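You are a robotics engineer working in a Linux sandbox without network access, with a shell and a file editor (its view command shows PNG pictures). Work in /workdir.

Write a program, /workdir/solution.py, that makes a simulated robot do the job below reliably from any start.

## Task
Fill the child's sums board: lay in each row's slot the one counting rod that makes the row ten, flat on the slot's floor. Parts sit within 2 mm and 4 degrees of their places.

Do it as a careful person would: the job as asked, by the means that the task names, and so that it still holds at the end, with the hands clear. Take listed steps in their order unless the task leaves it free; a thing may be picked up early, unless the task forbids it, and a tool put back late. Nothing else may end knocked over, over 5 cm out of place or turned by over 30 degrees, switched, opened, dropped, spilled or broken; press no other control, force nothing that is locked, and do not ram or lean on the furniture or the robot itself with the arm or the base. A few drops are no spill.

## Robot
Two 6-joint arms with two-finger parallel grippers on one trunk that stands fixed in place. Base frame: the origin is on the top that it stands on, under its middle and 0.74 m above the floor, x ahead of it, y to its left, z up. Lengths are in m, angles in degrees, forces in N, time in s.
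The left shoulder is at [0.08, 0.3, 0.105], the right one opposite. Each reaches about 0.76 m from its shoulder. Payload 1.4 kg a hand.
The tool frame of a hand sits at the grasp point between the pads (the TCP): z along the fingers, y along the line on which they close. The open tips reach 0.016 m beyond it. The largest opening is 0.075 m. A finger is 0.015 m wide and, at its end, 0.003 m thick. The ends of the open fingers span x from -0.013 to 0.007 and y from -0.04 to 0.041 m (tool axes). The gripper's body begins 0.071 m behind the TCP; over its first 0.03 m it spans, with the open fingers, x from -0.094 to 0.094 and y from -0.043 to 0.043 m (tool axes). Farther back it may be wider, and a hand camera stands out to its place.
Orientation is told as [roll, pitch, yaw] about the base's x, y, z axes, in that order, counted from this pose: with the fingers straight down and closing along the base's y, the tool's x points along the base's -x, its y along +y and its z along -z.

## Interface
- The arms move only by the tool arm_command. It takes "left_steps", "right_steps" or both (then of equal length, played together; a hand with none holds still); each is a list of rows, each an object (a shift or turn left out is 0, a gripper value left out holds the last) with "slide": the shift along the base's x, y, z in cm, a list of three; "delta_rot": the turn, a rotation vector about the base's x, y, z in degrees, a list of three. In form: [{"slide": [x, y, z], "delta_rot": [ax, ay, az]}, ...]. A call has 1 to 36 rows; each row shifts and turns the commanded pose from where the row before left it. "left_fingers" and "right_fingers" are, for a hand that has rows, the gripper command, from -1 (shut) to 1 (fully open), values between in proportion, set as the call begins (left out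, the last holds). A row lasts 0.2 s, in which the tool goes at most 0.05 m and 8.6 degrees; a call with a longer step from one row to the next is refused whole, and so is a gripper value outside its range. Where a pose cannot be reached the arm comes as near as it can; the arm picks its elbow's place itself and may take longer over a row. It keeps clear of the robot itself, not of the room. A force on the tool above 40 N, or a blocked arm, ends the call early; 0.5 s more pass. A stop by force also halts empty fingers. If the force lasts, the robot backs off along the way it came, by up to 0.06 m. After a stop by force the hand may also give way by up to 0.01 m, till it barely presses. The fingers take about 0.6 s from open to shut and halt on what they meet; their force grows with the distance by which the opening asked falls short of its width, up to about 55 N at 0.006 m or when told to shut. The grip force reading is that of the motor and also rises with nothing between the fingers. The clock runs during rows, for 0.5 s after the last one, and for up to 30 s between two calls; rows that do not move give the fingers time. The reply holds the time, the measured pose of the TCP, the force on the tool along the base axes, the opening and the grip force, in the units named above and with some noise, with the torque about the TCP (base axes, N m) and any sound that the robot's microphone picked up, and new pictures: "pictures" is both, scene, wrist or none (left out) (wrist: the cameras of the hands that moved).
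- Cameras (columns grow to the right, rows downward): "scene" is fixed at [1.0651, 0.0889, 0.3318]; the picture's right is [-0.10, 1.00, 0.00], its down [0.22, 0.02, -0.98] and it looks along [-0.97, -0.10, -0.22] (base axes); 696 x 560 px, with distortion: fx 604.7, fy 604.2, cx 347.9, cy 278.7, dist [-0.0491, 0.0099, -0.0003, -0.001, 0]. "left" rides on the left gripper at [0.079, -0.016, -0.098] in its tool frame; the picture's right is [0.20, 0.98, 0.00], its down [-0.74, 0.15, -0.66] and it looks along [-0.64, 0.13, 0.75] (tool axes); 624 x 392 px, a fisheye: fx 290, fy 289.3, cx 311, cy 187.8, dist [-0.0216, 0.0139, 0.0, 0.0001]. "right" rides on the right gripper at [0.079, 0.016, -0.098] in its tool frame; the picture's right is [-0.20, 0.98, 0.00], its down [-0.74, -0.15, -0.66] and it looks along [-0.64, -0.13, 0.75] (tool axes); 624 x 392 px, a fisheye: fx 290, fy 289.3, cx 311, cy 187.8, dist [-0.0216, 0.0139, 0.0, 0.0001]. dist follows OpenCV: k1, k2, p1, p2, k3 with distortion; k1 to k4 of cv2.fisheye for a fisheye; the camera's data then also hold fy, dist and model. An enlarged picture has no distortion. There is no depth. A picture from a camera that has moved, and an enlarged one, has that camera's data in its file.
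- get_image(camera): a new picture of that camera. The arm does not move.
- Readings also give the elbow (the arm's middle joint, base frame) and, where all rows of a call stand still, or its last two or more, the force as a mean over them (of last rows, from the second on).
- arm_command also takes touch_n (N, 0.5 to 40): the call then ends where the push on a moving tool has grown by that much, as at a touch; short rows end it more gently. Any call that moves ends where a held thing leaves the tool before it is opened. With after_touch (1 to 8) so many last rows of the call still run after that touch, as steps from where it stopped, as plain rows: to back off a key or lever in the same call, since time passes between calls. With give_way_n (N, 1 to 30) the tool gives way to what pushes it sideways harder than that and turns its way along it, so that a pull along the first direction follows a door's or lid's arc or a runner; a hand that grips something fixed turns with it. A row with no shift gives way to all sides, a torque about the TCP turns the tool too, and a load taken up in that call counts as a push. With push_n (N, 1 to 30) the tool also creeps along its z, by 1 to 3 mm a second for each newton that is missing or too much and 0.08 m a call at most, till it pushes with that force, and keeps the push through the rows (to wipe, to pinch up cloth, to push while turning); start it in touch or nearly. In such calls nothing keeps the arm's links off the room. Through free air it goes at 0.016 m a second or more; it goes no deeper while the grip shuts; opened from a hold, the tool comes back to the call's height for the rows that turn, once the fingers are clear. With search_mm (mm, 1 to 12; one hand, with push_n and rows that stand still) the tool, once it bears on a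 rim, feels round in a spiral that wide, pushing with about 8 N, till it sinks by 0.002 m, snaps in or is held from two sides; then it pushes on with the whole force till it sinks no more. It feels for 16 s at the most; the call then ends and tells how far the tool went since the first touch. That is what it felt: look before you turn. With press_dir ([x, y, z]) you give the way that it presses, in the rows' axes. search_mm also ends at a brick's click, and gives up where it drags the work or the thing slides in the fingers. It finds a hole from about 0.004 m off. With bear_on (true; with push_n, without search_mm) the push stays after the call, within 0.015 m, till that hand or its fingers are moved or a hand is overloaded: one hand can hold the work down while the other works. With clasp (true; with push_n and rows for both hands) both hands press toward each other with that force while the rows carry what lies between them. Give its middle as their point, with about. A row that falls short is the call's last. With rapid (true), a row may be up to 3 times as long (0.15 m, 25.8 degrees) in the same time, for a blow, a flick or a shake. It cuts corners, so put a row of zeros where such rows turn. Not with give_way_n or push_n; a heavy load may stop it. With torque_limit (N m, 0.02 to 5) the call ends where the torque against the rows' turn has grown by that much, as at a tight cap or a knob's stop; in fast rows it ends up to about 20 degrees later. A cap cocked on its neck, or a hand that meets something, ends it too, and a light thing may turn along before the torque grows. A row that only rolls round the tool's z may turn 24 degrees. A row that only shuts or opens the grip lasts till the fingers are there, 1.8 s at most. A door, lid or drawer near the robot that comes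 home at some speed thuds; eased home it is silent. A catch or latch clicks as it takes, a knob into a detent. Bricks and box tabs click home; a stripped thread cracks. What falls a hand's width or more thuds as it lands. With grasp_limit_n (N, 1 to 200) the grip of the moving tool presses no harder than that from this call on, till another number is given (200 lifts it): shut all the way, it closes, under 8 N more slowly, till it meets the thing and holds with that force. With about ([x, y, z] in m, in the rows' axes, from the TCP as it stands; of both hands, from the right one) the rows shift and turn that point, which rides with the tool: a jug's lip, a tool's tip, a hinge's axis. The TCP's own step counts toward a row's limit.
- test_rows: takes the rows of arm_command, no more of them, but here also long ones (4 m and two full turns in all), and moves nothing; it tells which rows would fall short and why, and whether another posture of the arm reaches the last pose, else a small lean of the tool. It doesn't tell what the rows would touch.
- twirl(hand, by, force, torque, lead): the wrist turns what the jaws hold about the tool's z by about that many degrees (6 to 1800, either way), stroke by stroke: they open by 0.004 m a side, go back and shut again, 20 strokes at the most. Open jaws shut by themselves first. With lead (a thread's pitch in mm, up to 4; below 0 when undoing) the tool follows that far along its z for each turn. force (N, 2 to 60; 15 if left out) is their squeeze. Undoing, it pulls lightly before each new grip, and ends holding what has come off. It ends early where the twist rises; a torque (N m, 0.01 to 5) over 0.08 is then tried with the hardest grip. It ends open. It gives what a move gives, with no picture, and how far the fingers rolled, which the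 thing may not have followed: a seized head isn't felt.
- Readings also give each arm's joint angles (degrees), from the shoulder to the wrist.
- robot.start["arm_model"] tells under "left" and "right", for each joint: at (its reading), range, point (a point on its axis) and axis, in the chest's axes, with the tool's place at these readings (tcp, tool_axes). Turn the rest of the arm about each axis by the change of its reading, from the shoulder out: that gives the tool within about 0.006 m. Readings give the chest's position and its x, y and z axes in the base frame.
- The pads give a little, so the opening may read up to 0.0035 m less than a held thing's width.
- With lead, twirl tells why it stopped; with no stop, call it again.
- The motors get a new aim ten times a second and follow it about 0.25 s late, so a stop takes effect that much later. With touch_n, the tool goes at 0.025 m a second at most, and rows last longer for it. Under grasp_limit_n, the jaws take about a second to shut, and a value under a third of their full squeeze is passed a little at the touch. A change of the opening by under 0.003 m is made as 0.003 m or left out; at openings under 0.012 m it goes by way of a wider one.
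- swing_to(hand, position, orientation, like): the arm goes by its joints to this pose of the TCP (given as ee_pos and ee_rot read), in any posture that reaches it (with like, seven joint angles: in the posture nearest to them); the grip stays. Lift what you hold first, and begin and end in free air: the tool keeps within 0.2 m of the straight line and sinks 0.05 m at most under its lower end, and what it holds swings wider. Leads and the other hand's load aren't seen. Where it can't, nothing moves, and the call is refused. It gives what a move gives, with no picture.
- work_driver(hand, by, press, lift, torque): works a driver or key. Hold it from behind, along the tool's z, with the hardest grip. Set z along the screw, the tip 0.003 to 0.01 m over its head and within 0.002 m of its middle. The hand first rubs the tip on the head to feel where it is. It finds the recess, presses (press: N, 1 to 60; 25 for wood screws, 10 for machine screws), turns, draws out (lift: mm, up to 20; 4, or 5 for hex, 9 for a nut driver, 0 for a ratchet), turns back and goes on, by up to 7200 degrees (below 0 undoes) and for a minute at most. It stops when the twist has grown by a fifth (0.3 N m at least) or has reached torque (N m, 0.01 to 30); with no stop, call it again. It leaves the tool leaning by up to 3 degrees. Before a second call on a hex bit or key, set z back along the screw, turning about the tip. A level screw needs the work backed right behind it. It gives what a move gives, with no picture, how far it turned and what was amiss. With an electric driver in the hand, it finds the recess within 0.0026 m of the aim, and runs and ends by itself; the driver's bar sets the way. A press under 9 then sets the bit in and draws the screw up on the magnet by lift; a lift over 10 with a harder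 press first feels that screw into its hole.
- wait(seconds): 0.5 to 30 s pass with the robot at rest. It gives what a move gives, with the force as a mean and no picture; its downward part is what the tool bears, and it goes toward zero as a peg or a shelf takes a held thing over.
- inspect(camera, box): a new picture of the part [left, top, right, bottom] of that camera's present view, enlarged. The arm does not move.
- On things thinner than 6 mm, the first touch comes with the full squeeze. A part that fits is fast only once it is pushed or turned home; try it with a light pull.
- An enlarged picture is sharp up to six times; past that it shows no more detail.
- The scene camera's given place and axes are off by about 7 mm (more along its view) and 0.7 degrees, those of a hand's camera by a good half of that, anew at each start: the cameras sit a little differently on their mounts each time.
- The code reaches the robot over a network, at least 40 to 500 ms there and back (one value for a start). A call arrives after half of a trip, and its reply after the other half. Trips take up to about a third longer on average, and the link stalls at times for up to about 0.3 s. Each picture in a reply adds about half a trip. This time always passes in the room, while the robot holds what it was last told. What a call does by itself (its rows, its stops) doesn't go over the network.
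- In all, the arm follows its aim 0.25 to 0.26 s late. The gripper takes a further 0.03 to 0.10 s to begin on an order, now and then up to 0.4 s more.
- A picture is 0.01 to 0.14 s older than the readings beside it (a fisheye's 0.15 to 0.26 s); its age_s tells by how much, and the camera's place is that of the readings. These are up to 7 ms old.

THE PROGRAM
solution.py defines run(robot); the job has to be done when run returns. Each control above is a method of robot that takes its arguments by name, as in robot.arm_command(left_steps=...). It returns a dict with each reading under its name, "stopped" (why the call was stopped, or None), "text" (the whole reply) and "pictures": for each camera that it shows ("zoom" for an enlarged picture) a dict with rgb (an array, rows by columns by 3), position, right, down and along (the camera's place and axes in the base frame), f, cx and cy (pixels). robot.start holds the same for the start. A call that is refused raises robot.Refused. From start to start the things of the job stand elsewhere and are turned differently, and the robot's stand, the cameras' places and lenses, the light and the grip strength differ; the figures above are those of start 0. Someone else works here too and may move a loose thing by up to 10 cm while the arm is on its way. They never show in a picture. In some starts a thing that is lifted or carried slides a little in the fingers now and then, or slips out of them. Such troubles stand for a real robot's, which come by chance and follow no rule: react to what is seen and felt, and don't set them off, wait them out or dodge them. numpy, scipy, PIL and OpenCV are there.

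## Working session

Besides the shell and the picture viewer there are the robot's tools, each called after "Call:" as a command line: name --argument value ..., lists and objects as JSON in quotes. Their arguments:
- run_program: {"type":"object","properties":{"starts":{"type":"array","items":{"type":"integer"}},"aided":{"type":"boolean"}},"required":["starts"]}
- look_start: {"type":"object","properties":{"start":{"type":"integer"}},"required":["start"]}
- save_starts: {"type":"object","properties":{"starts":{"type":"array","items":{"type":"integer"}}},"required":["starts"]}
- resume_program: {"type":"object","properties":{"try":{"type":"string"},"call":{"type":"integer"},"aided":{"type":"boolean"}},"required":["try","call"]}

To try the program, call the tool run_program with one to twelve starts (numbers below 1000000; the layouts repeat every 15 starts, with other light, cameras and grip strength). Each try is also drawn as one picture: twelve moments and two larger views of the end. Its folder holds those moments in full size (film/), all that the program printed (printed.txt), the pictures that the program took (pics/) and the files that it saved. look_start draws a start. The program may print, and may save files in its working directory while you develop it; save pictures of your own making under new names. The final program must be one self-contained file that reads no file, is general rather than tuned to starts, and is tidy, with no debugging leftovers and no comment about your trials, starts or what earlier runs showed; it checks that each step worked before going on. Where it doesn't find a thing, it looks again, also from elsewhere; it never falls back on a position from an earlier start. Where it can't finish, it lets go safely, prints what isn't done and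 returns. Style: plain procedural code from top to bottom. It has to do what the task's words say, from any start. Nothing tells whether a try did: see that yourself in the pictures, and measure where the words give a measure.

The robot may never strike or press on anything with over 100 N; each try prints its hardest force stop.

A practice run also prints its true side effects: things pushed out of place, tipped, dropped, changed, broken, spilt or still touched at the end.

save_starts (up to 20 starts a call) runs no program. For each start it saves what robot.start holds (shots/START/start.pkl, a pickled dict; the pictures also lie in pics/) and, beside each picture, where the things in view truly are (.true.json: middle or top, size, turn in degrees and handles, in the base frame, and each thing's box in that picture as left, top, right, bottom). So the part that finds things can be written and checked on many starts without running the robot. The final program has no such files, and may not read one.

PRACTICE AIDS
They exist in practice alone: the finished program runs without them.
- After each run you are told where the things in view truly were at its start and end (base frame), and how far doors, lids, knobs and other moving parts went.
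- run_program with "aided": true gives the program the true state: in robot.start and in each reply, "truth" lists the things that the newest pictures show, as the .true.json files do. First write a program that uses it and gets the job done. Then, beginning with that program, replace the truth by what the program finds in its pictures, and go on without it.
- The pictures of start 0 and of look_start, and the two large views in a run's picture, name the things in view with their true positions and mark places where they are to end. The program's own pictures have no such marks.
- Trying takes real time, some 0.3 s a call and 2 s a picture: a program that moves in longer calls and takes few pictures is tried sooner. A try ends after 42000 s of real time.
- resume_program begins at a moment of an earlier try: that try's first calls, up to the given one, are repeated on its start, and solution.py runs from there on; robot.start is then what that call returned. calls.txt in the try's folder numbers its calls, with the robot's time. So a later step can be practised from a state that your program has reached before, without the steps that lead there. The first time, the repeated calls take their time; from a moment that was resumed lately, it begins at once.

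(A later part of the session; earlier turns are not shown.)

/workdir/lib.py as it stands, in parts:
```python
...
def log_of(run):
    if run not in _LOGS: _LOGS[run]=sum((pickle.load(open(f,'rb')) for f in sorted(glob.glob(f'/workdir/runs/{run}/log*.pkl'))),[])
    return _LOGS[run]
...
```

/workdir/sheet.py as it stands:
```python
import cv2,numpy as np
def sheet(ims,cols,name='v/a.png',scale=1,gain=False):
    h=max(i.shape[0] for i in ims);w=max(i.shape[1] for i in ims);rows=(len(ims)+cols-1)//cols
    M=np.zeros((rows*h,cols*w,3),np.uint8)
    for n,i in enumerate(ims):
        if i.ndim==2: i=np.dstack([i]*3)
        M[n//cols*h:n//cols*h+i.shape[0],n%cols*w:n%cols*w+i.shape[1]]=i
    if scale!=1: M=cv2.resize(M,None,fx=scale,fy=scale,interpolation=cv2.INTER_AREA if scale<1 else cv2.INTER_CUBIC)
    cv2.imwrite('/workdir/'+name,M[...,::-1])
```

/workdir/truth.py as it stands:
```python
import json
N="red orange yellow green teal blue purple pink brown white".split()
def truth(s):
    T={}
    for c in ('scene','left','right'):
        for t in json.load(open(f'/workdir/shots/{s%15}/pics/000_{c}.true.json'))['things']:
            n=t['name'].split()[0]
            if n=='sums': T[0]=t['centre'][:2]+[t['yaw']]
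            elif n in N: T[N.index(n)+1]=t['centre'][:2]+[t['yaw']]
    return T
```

```bash
cd /workdir && cat lib.py && cat wp.py && cat tt.py && grep -n '!!\|ROD\|find' runs/014_start11/notes.txt | tail -40
```

```text
import glob,pickle,time,sys
from truth import truth
from sheet import sheet
exec(''.join(open(f).read() for f in sorted(glob.glob('/workdir/src/*.py'))))
np.set_printoptions(precision=2,suppress=True,linewidth=200)
def start_of(s):
    return Record(start=pickle.load(open(f'/workdir/shots/{s}/start.pkl','rb')))
def outline(im,view,M,half,col=(255,0,255),k=1):
    import itertools
    C=np.array(list(itertools.product((-1,1),repeat=3)))
    for i in range(8):
        for j in range(i):
            if abs(C[i]-C[j]).sum()==2:
                P=np.linspace(C[i],C[j],12)*half
                cv2.polylines(im,[np.round(((project(view.lens,apply(inverse(view.camera)@M,P))+.5)*k-.5)*8).astype(np.int32)],False,col,1,cv2.LINE_AA,3)
def u8(v): return np.clip(v.rgb*110/np.median(v.rgb[v.clear]),0,255).astype(np.uint8)
_LOGS={}
def log_of(run):
    if run not in _LOGS: _LOGS[run]=sum((pickle.load(open(f,'rb')) for f in sorted(glob.glob(f'/workdir/runs/{run}/log*.pkl'))),[])
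    return _LOGS[run]
def revive(run,v):
    """a captured view with its picture, made by the present make_view"""
    p=log_of(run)[v.call][2]['pictures'][v.hand];p=dict(p,rgb=cv2.imdecode(p['rgb'],1))
    w=make_view(p,v.arm);w.camera=v.camera.copy();w.q=v.q;w.call=v.call;w.hand=v.hand;return w
def caps(run,name,calls=None):
    for n,c,a,r,by in pickle.load(open(f'/workdir/caps/{run}.pkl','rb')):
        if n==name and (calls is None or c in calls):
            job=next((x for x in a if hasattr(x,'arms')),None)
            if job:
                for i,arm in enumerate(job.arms): arm.errors=job.state[17*i:17*i+17]
                for x in a:
                    if hasattr(x,'hand'): x.live=job.arms[x.hand=='right']
            yield c,a,r,by
def mm(m): return (six_numbers(m)*[1,1,1,1e3,1e3,1e3]).round(1)
import sys,pickle,glob,cv2,numpy as np
from sheet import sheet
d=sorted(glob.glob('/workdir/runs/'+sys.argv[1]))[-1];L=pickle.load(open(d+'/log.pkl','rb'))
ims=[]
for n in sys.argv[2].split(','):
    for k,p in L[int(n)][2]['pictures'].items():
        if k=='scene': continue
        im=cv2.imdecode(p['rgb'],1).copy();cv2.putText(im,'#'+n+k[0],(5,20),0,.6,(255,255,0),2);ims.append(im)
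sheet(ims,int(sys.argv[3]) if len(sys.argv)>3 else 3,scale=float(sys.argv[4]) if len(sys.argv)>4 else 1)
from lib import *
for x in sys.argv[1:]:
    run,cs,k=x.split(':');a,b=map(int,cs.split(','));L=log_of(run);print('==',x)
    for i in range(a,b+1):
        n,kw,r=L[i]
        if r is None or 't' not in r: continue
        hand='left' if 'left_steps' in kw or kw.get('hand')=='left' or kw.get('camera')=='left' else 'right'
        T={t['name'].split()[0]:t for t in r.get('truth',[])};t=T.get(NAMES[int(k)])
        print(i,n[:5],hand[0],len(kw.get(hand+'_steps',[])),'t',r['t'],'tcp',np.round(np.array(r[hand+'_ee_pos'])*1e3).astype(int),'op',round(r[hand+'_opening']*1e3,1),'gf',r[hand+'_grasp_force'],r.get('sound',''),'PIC' if r['pictures'] else '',t and r['pictures'] and (np.round(np.array(t['centre'])*1e3).astype(int),t['yaw'],t['tilt'],t['foot_top_z']) or '')
62:ROD 2 #179 t 0 ('left', 6.9, 'turn', 0, 'pitch', -8, 'roll', 0, 'reach', 18, 'open', 32, (0, -1))
63:  !! follow #180 2 UNSEEN take_rod
64: !! NOT TAKEN 2 #182 None
65:find #196 [2] missing [] fingers [5, 5]
66:ROD 2 #198 t 0 ('right', 2.8, 'turn', 180, 'pitch', -24, 'roll', 0, 'reach', 18, 'open', 32, (180, 1))
67:  !! reach_down failed #201
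68: !! NOT TAKEN 2 #203 None
69:ROD 1 #204 t 0 ('right', -0.1, 'turn', 90, 'pitch', 0, 'roll', 0, 'reach', 9, 'open', 32, (180, 1))
74:ROD 2 #219 t 0 ('left', 2.8, 'turn', 180, 'pitch', 0, 'roll', 0, 'reach', 18, 'open', 32, (0, -1))
75:  !! follow #220 2 UNSEEN take_rod
76: !! NOT TAKEN 2 #222 None
77:find #240 [2] missing [] fingers [5, 5]
78:ROD 2 #243 t 0 ('left', 6.8, 'turn', 0, 'pitch', 8, 'roll', 0, 'reach', 18, 'open', 32, (0, -1))
79:  !! follow #245 2 UNSEEN take_rod
80: !! NOT TAKEN 2 #247 None
81:find #266 [2] missing [] fingers [5, 5]
82:ROD 2 #268 t 0 ('left', 6.8, 'turn', 180, 'pitch', -8, 'roll', 0, 'reach', 18, 'open', 32, (0, -1))
83:  !! follow #270 2 UNSEEN take_rod
84: !! NOT TAKEN 2 #272 None
85:find #293 [2] missing [] fingers [5, 5]
86:ROD 2 #296 t 0 ('right', 10.1, 'turn', 0, 'pitch', 0, 'roll', -16, 'reach', 18, 'open', 32, (180, 1))
87:  !! follow #298 2 UNSEEN take_rod
88: !! NOT TAKEN 2 #300 None
89:find #319 [2] missing [] fingers [5, 5]
90:ROD 2 #321 t 0 ('left', 9.9, 'turn', 180, 'pitch', 8, 'roll', 0, 'reach', 18, 'open', 32, (0, -1))
91:  !! follow #322 2 UNSEEN take_rod
92: !! NOT TAKEN 2 #324 None
93:find #346 [2] missing [] fingers [5, 5]
94:ROD 2 #349 t 0 ('right', 13.1, 'turn', 180, 'pitch', 0, 'roll', 16, 'reach', 18, 'open', 32, (180, 1))
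95:  !! follow #351 2 UNSEEN take_rod
96: !! NOT TAKEN 2 #353 None
97:  !! NOT SEATED 6 #354 inspect_slots
98:  !! NOT SEATED 7 #354 inspect_slots
99:  !! NOT SEATED 8 #354 inspect_slots
100:  !! NOT SEATED 9 #354 inspect_slots
101:  !! NOT SEATED 10 #354 inspect_slots
102:  !! NOT SEATED 8 #355 inspect_slots
103:  !! NOT SEATED 9 #355 inspect_slots
104:  !! NOT SEATED 10 #355 inspect_slots
105:  !! NOT SEATED 10 #356 inspect_slots
```

```bash
cd /workdir && cat > wp.py <<'E'
from lib import *
L=log_of(sys.argv[1])
ims=[]
for n in sys.argv[2].split(','):
    for k,p in L[int(n)][2]['pictures'].items():
        if k=='scene': continue
        im=cv2.imdecode(p['rgb'],1).copy();cv2.putText(im,'#'+n+k[0],(5,20),0,.6,(255,255,0),2);ims.append(im)
sheet(ims,int(sys.argv[3]) if len(sys.argv)>3 else 3,scale=float(sys.argv[4]) if len(sys.argv)>4 else 1)
E
python tt.py 014_start11:134,201:2 | cut -c1-200; sed -n 50,62p runs/014_start11/notes.txt; grep -n 'left the tool' runs/01[2-4]*/notes.txt
```

```text
== 014_start11:134,201:2
135 arm_c l 12 t 474.7 tcp [345 223  68] op 32.0 gf 0.1  PIC (array([340, 221,   9]), 63.0, 0, [0.0, 0.018])
136 arm_c l 7 t 477.2 tcp [341 217  42] op 32.0 gf 0.0  PIC (array([340, 221,   9]), 63.0, 0, [0.0, 0.018])
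137 arm_c l 9 t 480.1 tcp [343 221  21] op 32.0 gf 0.1  PIC (array([340, 221,   9]), 63.0, 0, [0.0, 0.018])
138 arm_c l 3 t 481.6 tcp [343 222  20] op 17.0 gf 57.6   
139 arm_c l 7 t 483.9 tcp [342 223  67] op 17.0 gf 57.8  PIC (array([338, 222,  55]), 63.0, 0, [0.046, 0.065])
140 arm_c l 12 t 485.9 tcp [302 168  68] op 0.0 gf 44.5  PIC (array([326, 202,  18]), 64.0, 90, [0.0, 0.036])
141 swing l 0 t 487.1 tcp [303 167  68] op 0.0 gf 44.3   
142 arm_c l 3 t 488.4 tcp [303 168  68] op 25.8 gf 0.0   
143 arm_c l 4 t 490.0 tcp [301 170  98] op 25.8 gf 0.1   
144 arm_c l 5 t 491.9 tcp [301 172 129] op 32.0 gf 0.1  PIC (array([326, 202,  18]), 64.0, 90, [0.0, 0.036])
145 arm_c l 6 t 494.3 tcp [295 215 212] op 74.8 gf 0.1  PIC (array([326, 202,  18]), 64.0, 90, [0.0, 0.036])
146 arm_c l 23 t 500.2 tcp [245 197 200] op 74.8 gf 0.0  PIC (array([326, 202,  18]), 64.0, 90, [0.0, 0.036])
147 arm_c l 7 t 502.9 tcp [341 136 198] op 74.8 gf 0.0  PIC (array([326, 202,  18]), 64.0, 90, [0.0, 0.036])
148 arm_c l 31 t 510.4 tcp [309 257 209] op 74.8 gf 0.2  PIC (array([326, 202,  18]), 64.0, 90, [0.0, 0.036])
149 arm_c l 3 t 514.0 tcp [310 258 209] op 32.0 gf 0.1   
151 arm_c l 36 t 522.3 tcp [305 230 102] op 32.0 gf 0.0   
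152 arm_c l 19 t 527.0 tcp [324 195  67] op 32.0 gf 0.0  PIC (array([326, 202,  18]), 64.0, 90, [0.0, 0.036])
153 arm_c l 3 t 528.7 tcp [324 195  67] op 32.0 gf 0.0   
154 arm_c l 6 t 530.8 tcp [323 194 115] op 32.0 gf 0.0   
155 arm_c l 9 t 533.5 tcp [309 279 210] op 74.8 gf 0.1  PIC (array([326, 202,  18]), 64.0, 90, [0.0, 0.036])
156 arm_c l 10 t 536.7 tcp [263 153 208] op 74.8 gf 0.1  PIC (array([326, 202,  18]), 64.0, 90, [0.0, 0.036])
157 arm_c l 31 t 544.1 tcp [266 246 203] op 74.8 gf 0.0  PIC (array([326, 202,  18]), 64.0, 90, [0.0, 0.036])
158 arm_c l 7 t 546.8 tcp [374 216 199] op 74.8 gf 0.0  PIC (array([326, 202,  18]), 64.0, 90, [0.0, 0.036])
159 arm_c l 27 t 553.3 tcp [310 258 209] op 74.8 gf 0.0  PIC (array([326, 202,  18]), 64.0, 90, [0.0, 0.036])
160 arm_c l 25 t 559.4 tcp [289 301 418] op 74.8 gf 0.0   
161 arm_c r 22 t 564.7 tcp [228 -14 194] op 74.5 gf 0.0  PIC (array([326, 202,  18]), 64.0, 90, [0.0, 0.036])
162 arm_c r 21 t 570.3 tcp [ 292 -303  415] op 74.5 gf 0.1   
163 arm_c l 16 t 574.4 tcp [340 134 195] op 74.8 gf 0.0  PIC (array([326, 202,  18]), 64.0, 90, [0.0, 0.036])
164 arm_c l 11 t 577.9 tcp [163 119 201] op 74.8 gf 0.1  PIC (array([326, 202,  18]), 64.0, 90, [0.0, 0.036])
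165 arm_c l 18 t 582.8 tcp [383 304 198] op 74.8 gf 0.1  PIC (array([326, 202,  18]), 64.0, 90, [0.0, 0.036])
166 arm_c l 19 t 587.6 tcp [287 190 209] op 74.8 gf 0.1  PIC (array([326, 202,  18]), 64.0, 90, [0.0, 0.036])
167 arm_c l 23 t 593.3 tcp [288 304 416] op 74.8 gf 0.1   
168 arm_c r 36 t 601.3 tcp [ 273 -152  206] op 74.5 gf 0.0   
169 arm_c r 1 t 602.3 tcp [ 273 -152  206] op 74.5 gf 0.1  PIC (array([326, 202,  18]), 64.0, 90, [0.0, 0.036])
170 arm_c r 36 t 610.8 tcp [ 292 -299  416] op 74.5 gf 0.1   
171 arm_c l 14 t 614.4 tcp [271 297 201] op 74.8 gf 0.1  PIC (array([326, 202,  18]), 64.0, 90, [0.0, 0.036])
172 arm_c l 36 t 622.9 tcp [177  80 205] op 74.8 gf 0.1   
173 arm_c l 7 t 625.1 tcp [165  70 206] op 74.8 gf 0.1  PIC (array([326, 202,  18]), 64.0, 90, [0.0, 0.036])
174 arm_c l 36 t 633.6 tcp [292 285 401] op 74.8 gf 0.0   
175 arm_c l 7 t 635.8 tcp [288 299 416] op 74.8 gf 0.0   
176 arm_c r 19 t 640.4 tcp [296 -64 194] op 74.5 gf 0.1  PIC (array([326, 202,  18]), 64.0, 90, [0.0, 0.036])
177 arm_c r 17 t 647.4 tcp [ 292 -303  415] op 74.5 gf 0.1   
178 arm_c l 3 t 649.2 tcp [288 300 417] op 32.3 gf 0.0   
180 arm_c l 19 t 654.1 tcp [330 199  66] op 32.3 gf 0.1  PIC (array([326, 202,  18]), 64.0, 90, [0.0, 0.036])
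181 arm_c l 3 t 655.9 tcp [330 199  66] op 32.3 gf 0.0   
182 arm_c l 6 t 657.9 tcp [330 199 113] op 32.3 gf 0.1   
183 arm_c l 9 t 660.6 tcp [240 191 203] op 74.8 gf 0.1  PIC (array([326, 202,  18]), 64.0, 90, [0.0, 0.036])
184 arm_c l 7 t 663.2 tcp [340 140 198] op 74.8 gf 0.0  PIC (array([326, 202,  18]), 64.0, 90, [0.0, 0.036])
185 arm_c l 27 t 669.9 tcp [288 196 208] op 74.8 gf 0.0  PIC (array([326, 202,  18]), 64.0, 90, [0.0, 0.036])
186 arm_c l 10 t 673.1 tcp [202  92 208] op 74.8 gf 0.0  PIC (array([326, 202,  18]), 64.0, 90, [0.0, 0.036])
187 arm_c l 14 t 677.0 tcp [309 259 207] op 74.8 gf 0.0  PIC (array([326, 202,  18]), 64.0, 90, [0.0, 0.036])
188 arm_c l 27 t 683.6 tcp [372 212 197] op 74.8 gf 0.1  PIC (array([326, 202,  18]), 64.0, 90, [0.0, 0.036])
189 arm_c l 13 t 687.2 tcp [292 303 416] op 74.8 gf 0.0   
190 arm_c r 22 t 692.4 tcp [226 -13 196] op 74.5 gf 0.0  PIC (array([326, 202,  18]), 64.0, 90, [0.0, 0.036])
191 arm_c r 20 t 697.8 tcp [ 292 -305  414] op 74.5 gf 0.0   
192 arm_c l 14 t 701.4 tcp [266 300 198] op 74.8 gf 0.1  PIC (array([326, 202,  18]), 64.0, 90, [0.0, 0.036])
193 arm_c l 7 t 703.9 tcp [385 298 197] op 74.8 gf 0.1  PIC (array([326, 202,  18]), 64.0, 90, [0.0, 0.036])
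194 arm_c l 12 t 707.4 tcp [291 301 417] op 74.8 gf 0.1   
195 arm_c r 19 t 712.0 tcp [ 214 -145  200] op 74.5 gf 0.1  PIC (array([326, 202,  18]), 64.0, 90, [0.0, 0.036])
196 arm_c r 6 t 714.4 tcp [292 -67 195] op 74.5 gf 0.1  PIC (array([326, 202,  18]), 64.0, 90, [0.0, 0.036])
197 arm_c r 3 t 717.9 tcp [292 -67 195] op 31.6 gf 0.0   
199 arm_c r 16 t 722.2 tcp [319 222  84] op 31.6 gf 0.1  PIC (array([326, 202,  18]), 64.0, 90, [0.0, 0.036])
200 arm_c r 6 t 724.5 tcp [316 217  56] op 31.6 gf 0.0  PIC (array([326, 202,  18]), 64.0, 90, [0.0, 0.036])
201 arm_c r 8 t 727.1 tcp [319 222  35] op 31.6 gf 0.1  PIC (array([326, 202,  18]), 64.0, 90, [0.0, 0.036])
  !! #140 arm_command stopped in row 5 (left hand): the held thing left the tool; the commanded pose is now the measured one []
  !! line_up failed #141
  !! line_up failed #141
  !! line_up failed #141
  !! line_up failed #141
  !! follow #144 2 UNSEEN set_down
  !! set_down 2 #144 False
find #148 [2] missing [] fingers [5, 5]
ROD 2 #150 t 0 ('left', -0.1, 'turn', 0, 'pitch', 0, 'roll', 0, 'reach', 18, 'open', 32, (0, -1))
  !! follow #152 2 UNSEEN take_rod
 !! NOT TAKEN 2 #154 None
find #176 [2] missing [] fingers [5, 5]
ROD 2 #179 t 0 ('left', 6.9, 'turn', 0, 'pitch', -8, 'roll', 0, 'reach', 18, 'open', 32, (0, -1))
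runs/014_start1/notes.txt:9:  !! #32 arm_command stopped in row 6 (left hand): the held thing left the tool; the commanded pose is now the measured one []
runs/014_start1/notes.txt:35:  !! #77 arm_command stopped in row 6 (left hand): the held thing left the tool; the commanded pose is now the measured one []
runs/014_start11/notes.txt:50:  !! #140 arm_command stopped in row 5 (left hand): the held thing left the tool; the commanded pose is now the measured one []
```

```bash
cd /workdir && python wp.py 014_start11 144,145,147,152,180,199 3; python tt.py 014_start1:30,36:9 014_start1:75,82:7 | cut -c1-200; sed -n 1,45p runs/014_start1/notes.txt | cut -c1-150; python - <<'E'
import sys; sys.path.insert(0,'/workdir')
from lib import *
L=log_of('014_start11'); print(L[140][2]['text'][:1500])
E
```

```text
== 014_start1:30,36:9
30 arm_c l 8 t 114.2 tcp [400 478  23] op 31.9 gf 0.1  PIC (array([411, 500,   9]), 62.0, 0, [0.0, 0.018])
31 arm_c l 3 t 115.9 tcp [400 478  23] op 17.1 gf 54.9   
32 arm_c l 7 t 117.5 tcp [402 476  67] op 0.0 gf 42.1  PIC (array([412, 498,   9]), 61.0, 0, [0.0, 0.018])
33 swing l 0 t 118.6 tcp [402 477  66] op 0.0 gf 42.6   
35 arm_c l 3 t 120.7 tcp [402 478  66] op 25.8 gf 0.0   
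36 arm_c l 4 t 122.3 tcp [401 476  95] op 25.8 gf 0.0   
== 014_start1:75,82:7
75 arm_c l 8 t 244.4 tcp [537 355  25] op 31.9 gf 0.1  PIC (array([146,  31,   9]), 62.0, 0, [0.0, 0.018])
76 arm_c l 3 t 245.9 tcp [537 355  25] op 16.7 gf 55.2   
77 arm_c l 7 t 248.5 tcp [536 355  74] op 0.0 gf 42.0  PIC (array([146,  31,   9]), 62.0, 0, [0.0, 0.018])
78 swing l 0 t 249.6 tcp [536 355  74] op 0.0 gf 42.3   
80 arm_c l 3 t 251.7 tcp [537 355  75] op 25.8 gf 0.1   
81 arm_c l 4 t 253.2 tcp [536 354 106] op 25.8 gf 0.0   
82 arm_c l 5 t 255.0 tcp [535 354 137] op 31.9 gf 0.1  PIC (array([146,  31,   9]), 62.0, 0, [0.0, 0.018])
board #8 6 [302.5, 258.7, 57.0]
find #10 [1, 2, 3, 4, 5, 6, 7, 8, 9, 10] missing [] fingers [5, 4]
ROD 10 #12 t 0 ('left', 0.0, 'turn', 0, 'pitch', 0, 'roll', 0, 'reach', 55, 'open', 32, (0, 1))
 took 10 #18 (17.1, [0.0, -0.0, 0.0, 1.8, 0.0, 1.0])
  glide #20 near [-7.7, -6.2, 1.9] far [-5.2, 13.0] rp [14.6, 3.6] TRUE [-8, -1, 17] 2 19 16
  bear #22 near [0.6, 1.1, -7.7] far [0.1, -9.8] rp [-0.4, -0.7]
  seated 10 #25 lay_rod
ROD 9 #26 t 0 ('left', 0.0, 'turn', 180, 'pitch', 0, 'roll', 0, 'reach', 55, 'open', 32, (180, -1))
  !! #32 arm_command stopped in row 6 (left hand): the held thing left the tool; the commanded pose is now the measured one []
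 took 9 #34 (0.0, [0.0, 0.1, 0.0, -1.5, 0.0, -0.1])
  !! line_up failed #34
  !! line_up failed #34
  !! line_up failed #34
  !! line_up failed #34
  !! follow #37 9 moved set_down
  !! set_down 9 #37 True
ROD 9 #38 t 0 ('left', 0.0, 'turn', 0, 'pitch', 0, 'roll', 0, 'reach', 55, 'open', 32, (180, -1))
 took 9 #43 (16.7, [0.0, -0.0, 0.0, 0.7, 0.0, 0.3])
  glide #45 near [-4.2, -5.0, 2.6] far [-3.7, 10.7] rp [14.5, 2.9] TRUE [-1, -1, 16] 3 15 14
  glide #46 near [-6.7, -5.9, 4.1] far [-4.2, 13.9] rp [14.9, 3.5] TRUE [-6, -2, 20] 6 20 15
  glide #47 near [-3.5, -5.4, 5.6] far [-5.7, 14.8] rp [14.9, 3.2] TRUE [0, -3, 22] 8 21 15
  glide #48 near [-7.4, -5.3, 3.9] far [-3.4, 13.2] rp [14.9, 3.4] TRUE [-6, 0, 18] 4 17 15
  bear #50 near [5.3, 4.9, -5.4] far [5.2, -7.9] rp [-1.1, -0.9]
  !! NOT SEATED 9 #53 lay_rod
  !! NOT SEATED 9 #54 inspect_slots
  !! NOT SEATED 9 #55 inspect_slots
  !! NOT SEATED 9 #56 inspect_slots
inspected #56 not done [1, 2, 3, 4, 5, 6, 7, 8, 9]
ROD 9 #58 t 0 ('left', 5.8, 'turn', 0, 'pitch', 0, 'roll', 0, 'reach', 55, 'open', 26, (0, 1))
 took 9 #63 (17.1, [0.0, 0.2, 0.0, -1.3, 0.0, 0.5])
  glide #65 near [-5.9, -5.2, 3.1] far [-3.8, 12.9] rp [14.7, 3.5] TRUE [-4, -2, 17] 2 17 14
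  bear #67 near [0.7, 1.5, -7.7] far [0.9, -9.2] rp [-0.5, -0.5]
  seated 9 #70 lay_rod
ROD 8 #71 t 0 ('left', 1.1, 'turn', 180, 'pitch', -8, 'roll', 0, 'reach', 55, 'open', 32, (180, 1))
  !! #77 arm_command stopped in row 6 (left hand): the held thing left the tool; the commanded pose is now the measured one []
 took 8 #79 (0.0, [0.0, 0.0, 0.0, 1.0, 0.0, 0.4])
  !! line_up failed #79
  !! line_up failed #79
  !! line_up failed #79
  !! line_up failed #79
  !! follow #82 8 moved set_down
  !! set_down 8 #82 True
ROD 8 #83 t 0 ('left', 1.1, 'turn', 0, 'pitch', -8, 'roll', 0, 'reach', 55, 'open', 32, (180, 1))
 took 8 #89 (16.7, [0.0, -0.2, 0.0, -0.2, 0.0, 1.1])
  glide #91 near [-5.8, -5.1, 2.7] far [-3.9, 11.6] rp [15.3, 3.6] TRUE [-5, -1, 15] 1 15 16
t: 485.9
left_ee_pos: [0.3018, 0.1675, 0.0675]
left_ee_rot: [-3.5, -5.1, -112.0]
left_force: [-1.6, 1.5, -0.5]
left_ft_torque: [0.04, -0.11, -0.03]
left_opening: 0.0
left_grasp_force: 44.5
left_joint angles: [34.2, 6.1, 0.0, 110.7, 65.6, 84.3, -78.1]
left_elbow: [0.1, 0.2728, 0.368]
right_ee_pos: [0.2913, -0.3038, 0.4176]
right_ee_rot: [0.4, -55.9, -1.5]
right_force: [1.4, 0.0, 1.0]
right_ft_torque: [-0.01, -0.02, -0.02]
right_opening: 0.032
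right_grasp_force: 0.0
right_joint angles: [-1.0, -15.1, 0.0, 53.7, 85.5, 90.0, 0.3]
right_elbow: [0.011, -0.2991, 0.3598]
left joints allow a turn about the tool's z of: [30.0, -210.0]
chest position: [0.0001, 0.0, 0.1052]
chest axes: [[1.0, 0.0, 0.0], [0.0, 1.0, 0.0], [0.0, 0.0, 1.0]]
stopped in row 5 (left hand): the held thing left the tool; the commanded pose is now the measured one
```

View /workdir/v/a.png

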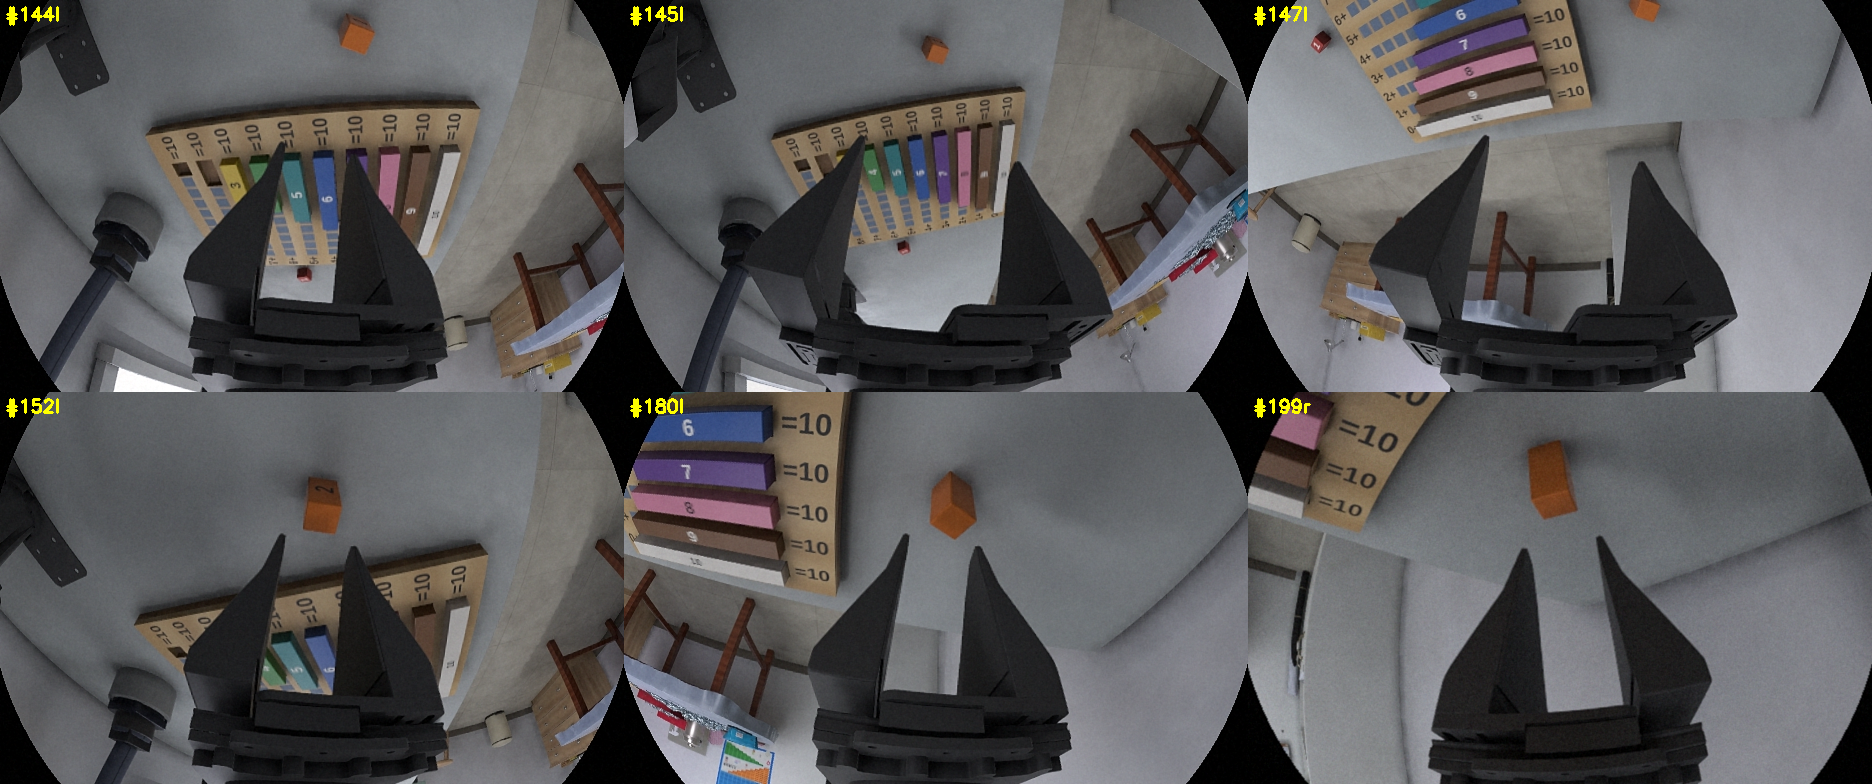

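```bash
cd /workdir && cp -r src src_bak_014 && cat t_l3.py t_l4.py t_l5.py replay.py; ls caps
```

```text
from lib import *
import lib
from multiprocessing import Pool
RUNS=('013_start5','013_start6','013_start7','012_start2')
def one(run):
    R=[]
    for c,a,r,by in caps(run,'see_loose_rod'):
        job,v,k=a[:3]
        v=revive(run,v);t0=time.time();n=see_loose_rod(job,v,k,*a[3:])
        R.append((run,c,k,by,r,n,job.rods.get(k),v.camera,time.time()-t0))
    return R
if __name__=='__main__':
    cv2.setNumThreads(1)
    R=sum(Pool(2).map(one,RUNS,1),[]);pickle.dump(R,open('l3.pkl','wb'))
from lib import *
R=pickle.load(open('l3.pkl','rb'))
for by in ('find_rods','others_moved','follow_rod'):
    S=[r for r in R if r[3]==by];print(by,len(S),'old',sum(r[4] is not None for r in S),'new',sum(r[5] is not None for r in S),'cpu',round(sum(r[8] for r in S)))
for run,c,k,by,o,n,e,cam,_ in R:
    T=truth(int(run.split('start')[1]));t=flat_pose(*T[k][:3],UNIT/2)
    f=lambda x:x and (mm(inverse(t)@turned_like(x.pose,t,k)).round().astype(int).tolist(),round(float(x.share),2),int(getattr(x,'marks',getattr(x,'ends',0))),round(x.score))
    bad=n and (np.linalg.norm((n.pose-t)[:2,3])>.012) and np.linalg.norm((n.pose-cam)[:3,3])<.45
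    diff=(o and n and np.linalg.norm((o.pose-n.pose)[:3,3])>.006 and by=='follow_rod')
    if (bad and (not o or np.linalg.norm((o.pose-n.pose)[:3,3])>.006)) or diff or (by=='follow_rod' and (not o or not n)): print(run,c,k,by,f(o),'->',f(n))
from lib import *
import lib
ims=[]
def explain(run,c,size):
  for c,a,r,by in caps(run,'see_loose_rod',[c]):
    job,v,k=a[:3]
    if k!=size: continue
    v=revive(run,v);fr=lib.fit_rod;tr=[]
    def s(view,size,guess,spread,boxes=(),*x,**kw):
        f=fr(view,size,guess,spread,boxes,*x,**kw);tr.append((guess,spread,boxes,x,f));return f
    lib.fit_rod=s;out=see_loose_rod(job,v,k,*a[3:]);lib.fit_rod=fr
    T=truth(int(run.split('start')[1]));e=flat_pose(*T[k][:3],UNIT/2)
    print(run,c,k,by,'old',r and mm(inverse(e)@turned_like(r.pose,e,k)),'new',out and mm(inverse(e)@turned_like(out.pose,e,k)),len(tr))
    n=0
    for g,sp,b,x,f in tr:
        if not x or (f and n<3):
            n+=bool(x);o=find_numeral(v,k,g)
            print('   ','lean' if x else 'flat',mm(inverse(e)@turned_like(g,e,k)).round(),o and round(o*1e3),f and (mm(inverse(e)@turned_like(f.pose,e,k)).round(),round(float(f.share),2),int(f.marks),round(f.score),bool(has_colour(v,k,f,b))))
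    im=cv2.resize(u8(v),None,fx=1.2,fy=1.2)
    if r: outline(im,v,r.pose,rod_half(k),(0,255,0),1.2)
    if out: outline(im,v,out.pose,rod_half(k),(255,0,255),1.2)
    cv2.putText(im,f'{run} #{c}',(5,20),0,.6,(255,255,0),2);ims.append(im)
for x in sys.argv[1:]:
    run,cs,k=x.split(':')
    for c in cs.split(','): explain(run,int(c),int(k))
sheet(ims,2)
import pickle,glob,cv2,numpy as np,copy,sys
def unpack(r):
    r=dict(r);r['pictures']={k:dict(p,rgb=cv2.imdecode(p['rgb'],1)) for k,p in r['pictures'].items()};return r
class Stop(BaseException): pass
class Fake:
    class Refused(Exception): pass
    def __init__(s,L,upto): s.L=L;s.i=0;s.start=unpack(L[0][2]);s.upto=upto
    def __getattr__(s,n):
        def f(**k):
            s.i+=1
            if s.i>=len(s.L) or s.i>s.upto: raise Stop
            if s.L[s.i][0]!=n: print('DIVERGED',s.i,n,s.L[s.i][0]);raise Stop
            if s.L[s.i][2] is None: raise s.Refused('x')
            return unpack(s.L[s.i][2])
        return f
def replay(d,names=(),upto=1e9):
    """captured calls [(name,call,args before,result,caller)] of the run's own solution; pictures are left out (see cap())"""
    d=sorted(glob.glob(f'/workdir/runs/{d}'))[-1];G={'_OFFLINE':1};exec(open(d+'/solution.py').read(),G);C=[]
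    L=sum((pickle.load(open(f,'rb')) for f in sorted(glob.glob(d+'/log*.pkl'))),[])
    mv=G['make_view']
    def make_view(p,arm=None):
        v=mv(p,arm);v.call=len(G['_LOG'])-1;v.hand=arm and arm.name;return v
    G['make_view']=make_view
    def snap(x):
        R=G['Record']
        if isinstance(x,R): return R(**{k:(None if k in('robot','open_view','rgb','clear','lens') else snap(v)) for k,v in vars(x).items()})
        if isinstance(x,(list,tuple)): return type(x)(snap(v) for v in x)
        if isinstance(x,dict): return {k:snap(v) for k,v in x.items()}
        return copy.copy(x) if isinstance(x,(np.ndarray,set)) else x
    def wrapf(n):
        f=G[n]
        def g(*a,**k):
            b=snap(a);fr=sys._getframe(1)
            while fr.f_code.co_name=='g': fr=fr.f_back
            r=f(*a,**k);C.append((n,len(G['_LOG'])-1,b,snap(r),fr.f_code.co_name));return r
        G[n]=g
    for n in names: wrapf(n)
    try: G['run'](Fake(L,upto))
    except Stop: pass
    return G,C,L
ALL='see_loose_rod,see_held_rod,board_in,is_seated,calibrate,follow_rod'
if __name__=='__main__':
    for r in sys.argv[1:]:
        G,C,L=replay(r,ALL.split(','));pickle.dump(C,open(f'/workdir/caps/{r}.pkl','wb'));print(r,len(C))
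012_start2.pkl
013_start5.pkl
013_start6.pkl
013_start7.pkl
014_start0.pkl
014_start1.pkl
014_start10.pkl
014_start11.pkl
014_start12.pkl
014_start13.pkl
014_start3.pkl
014_start9.pkl
```

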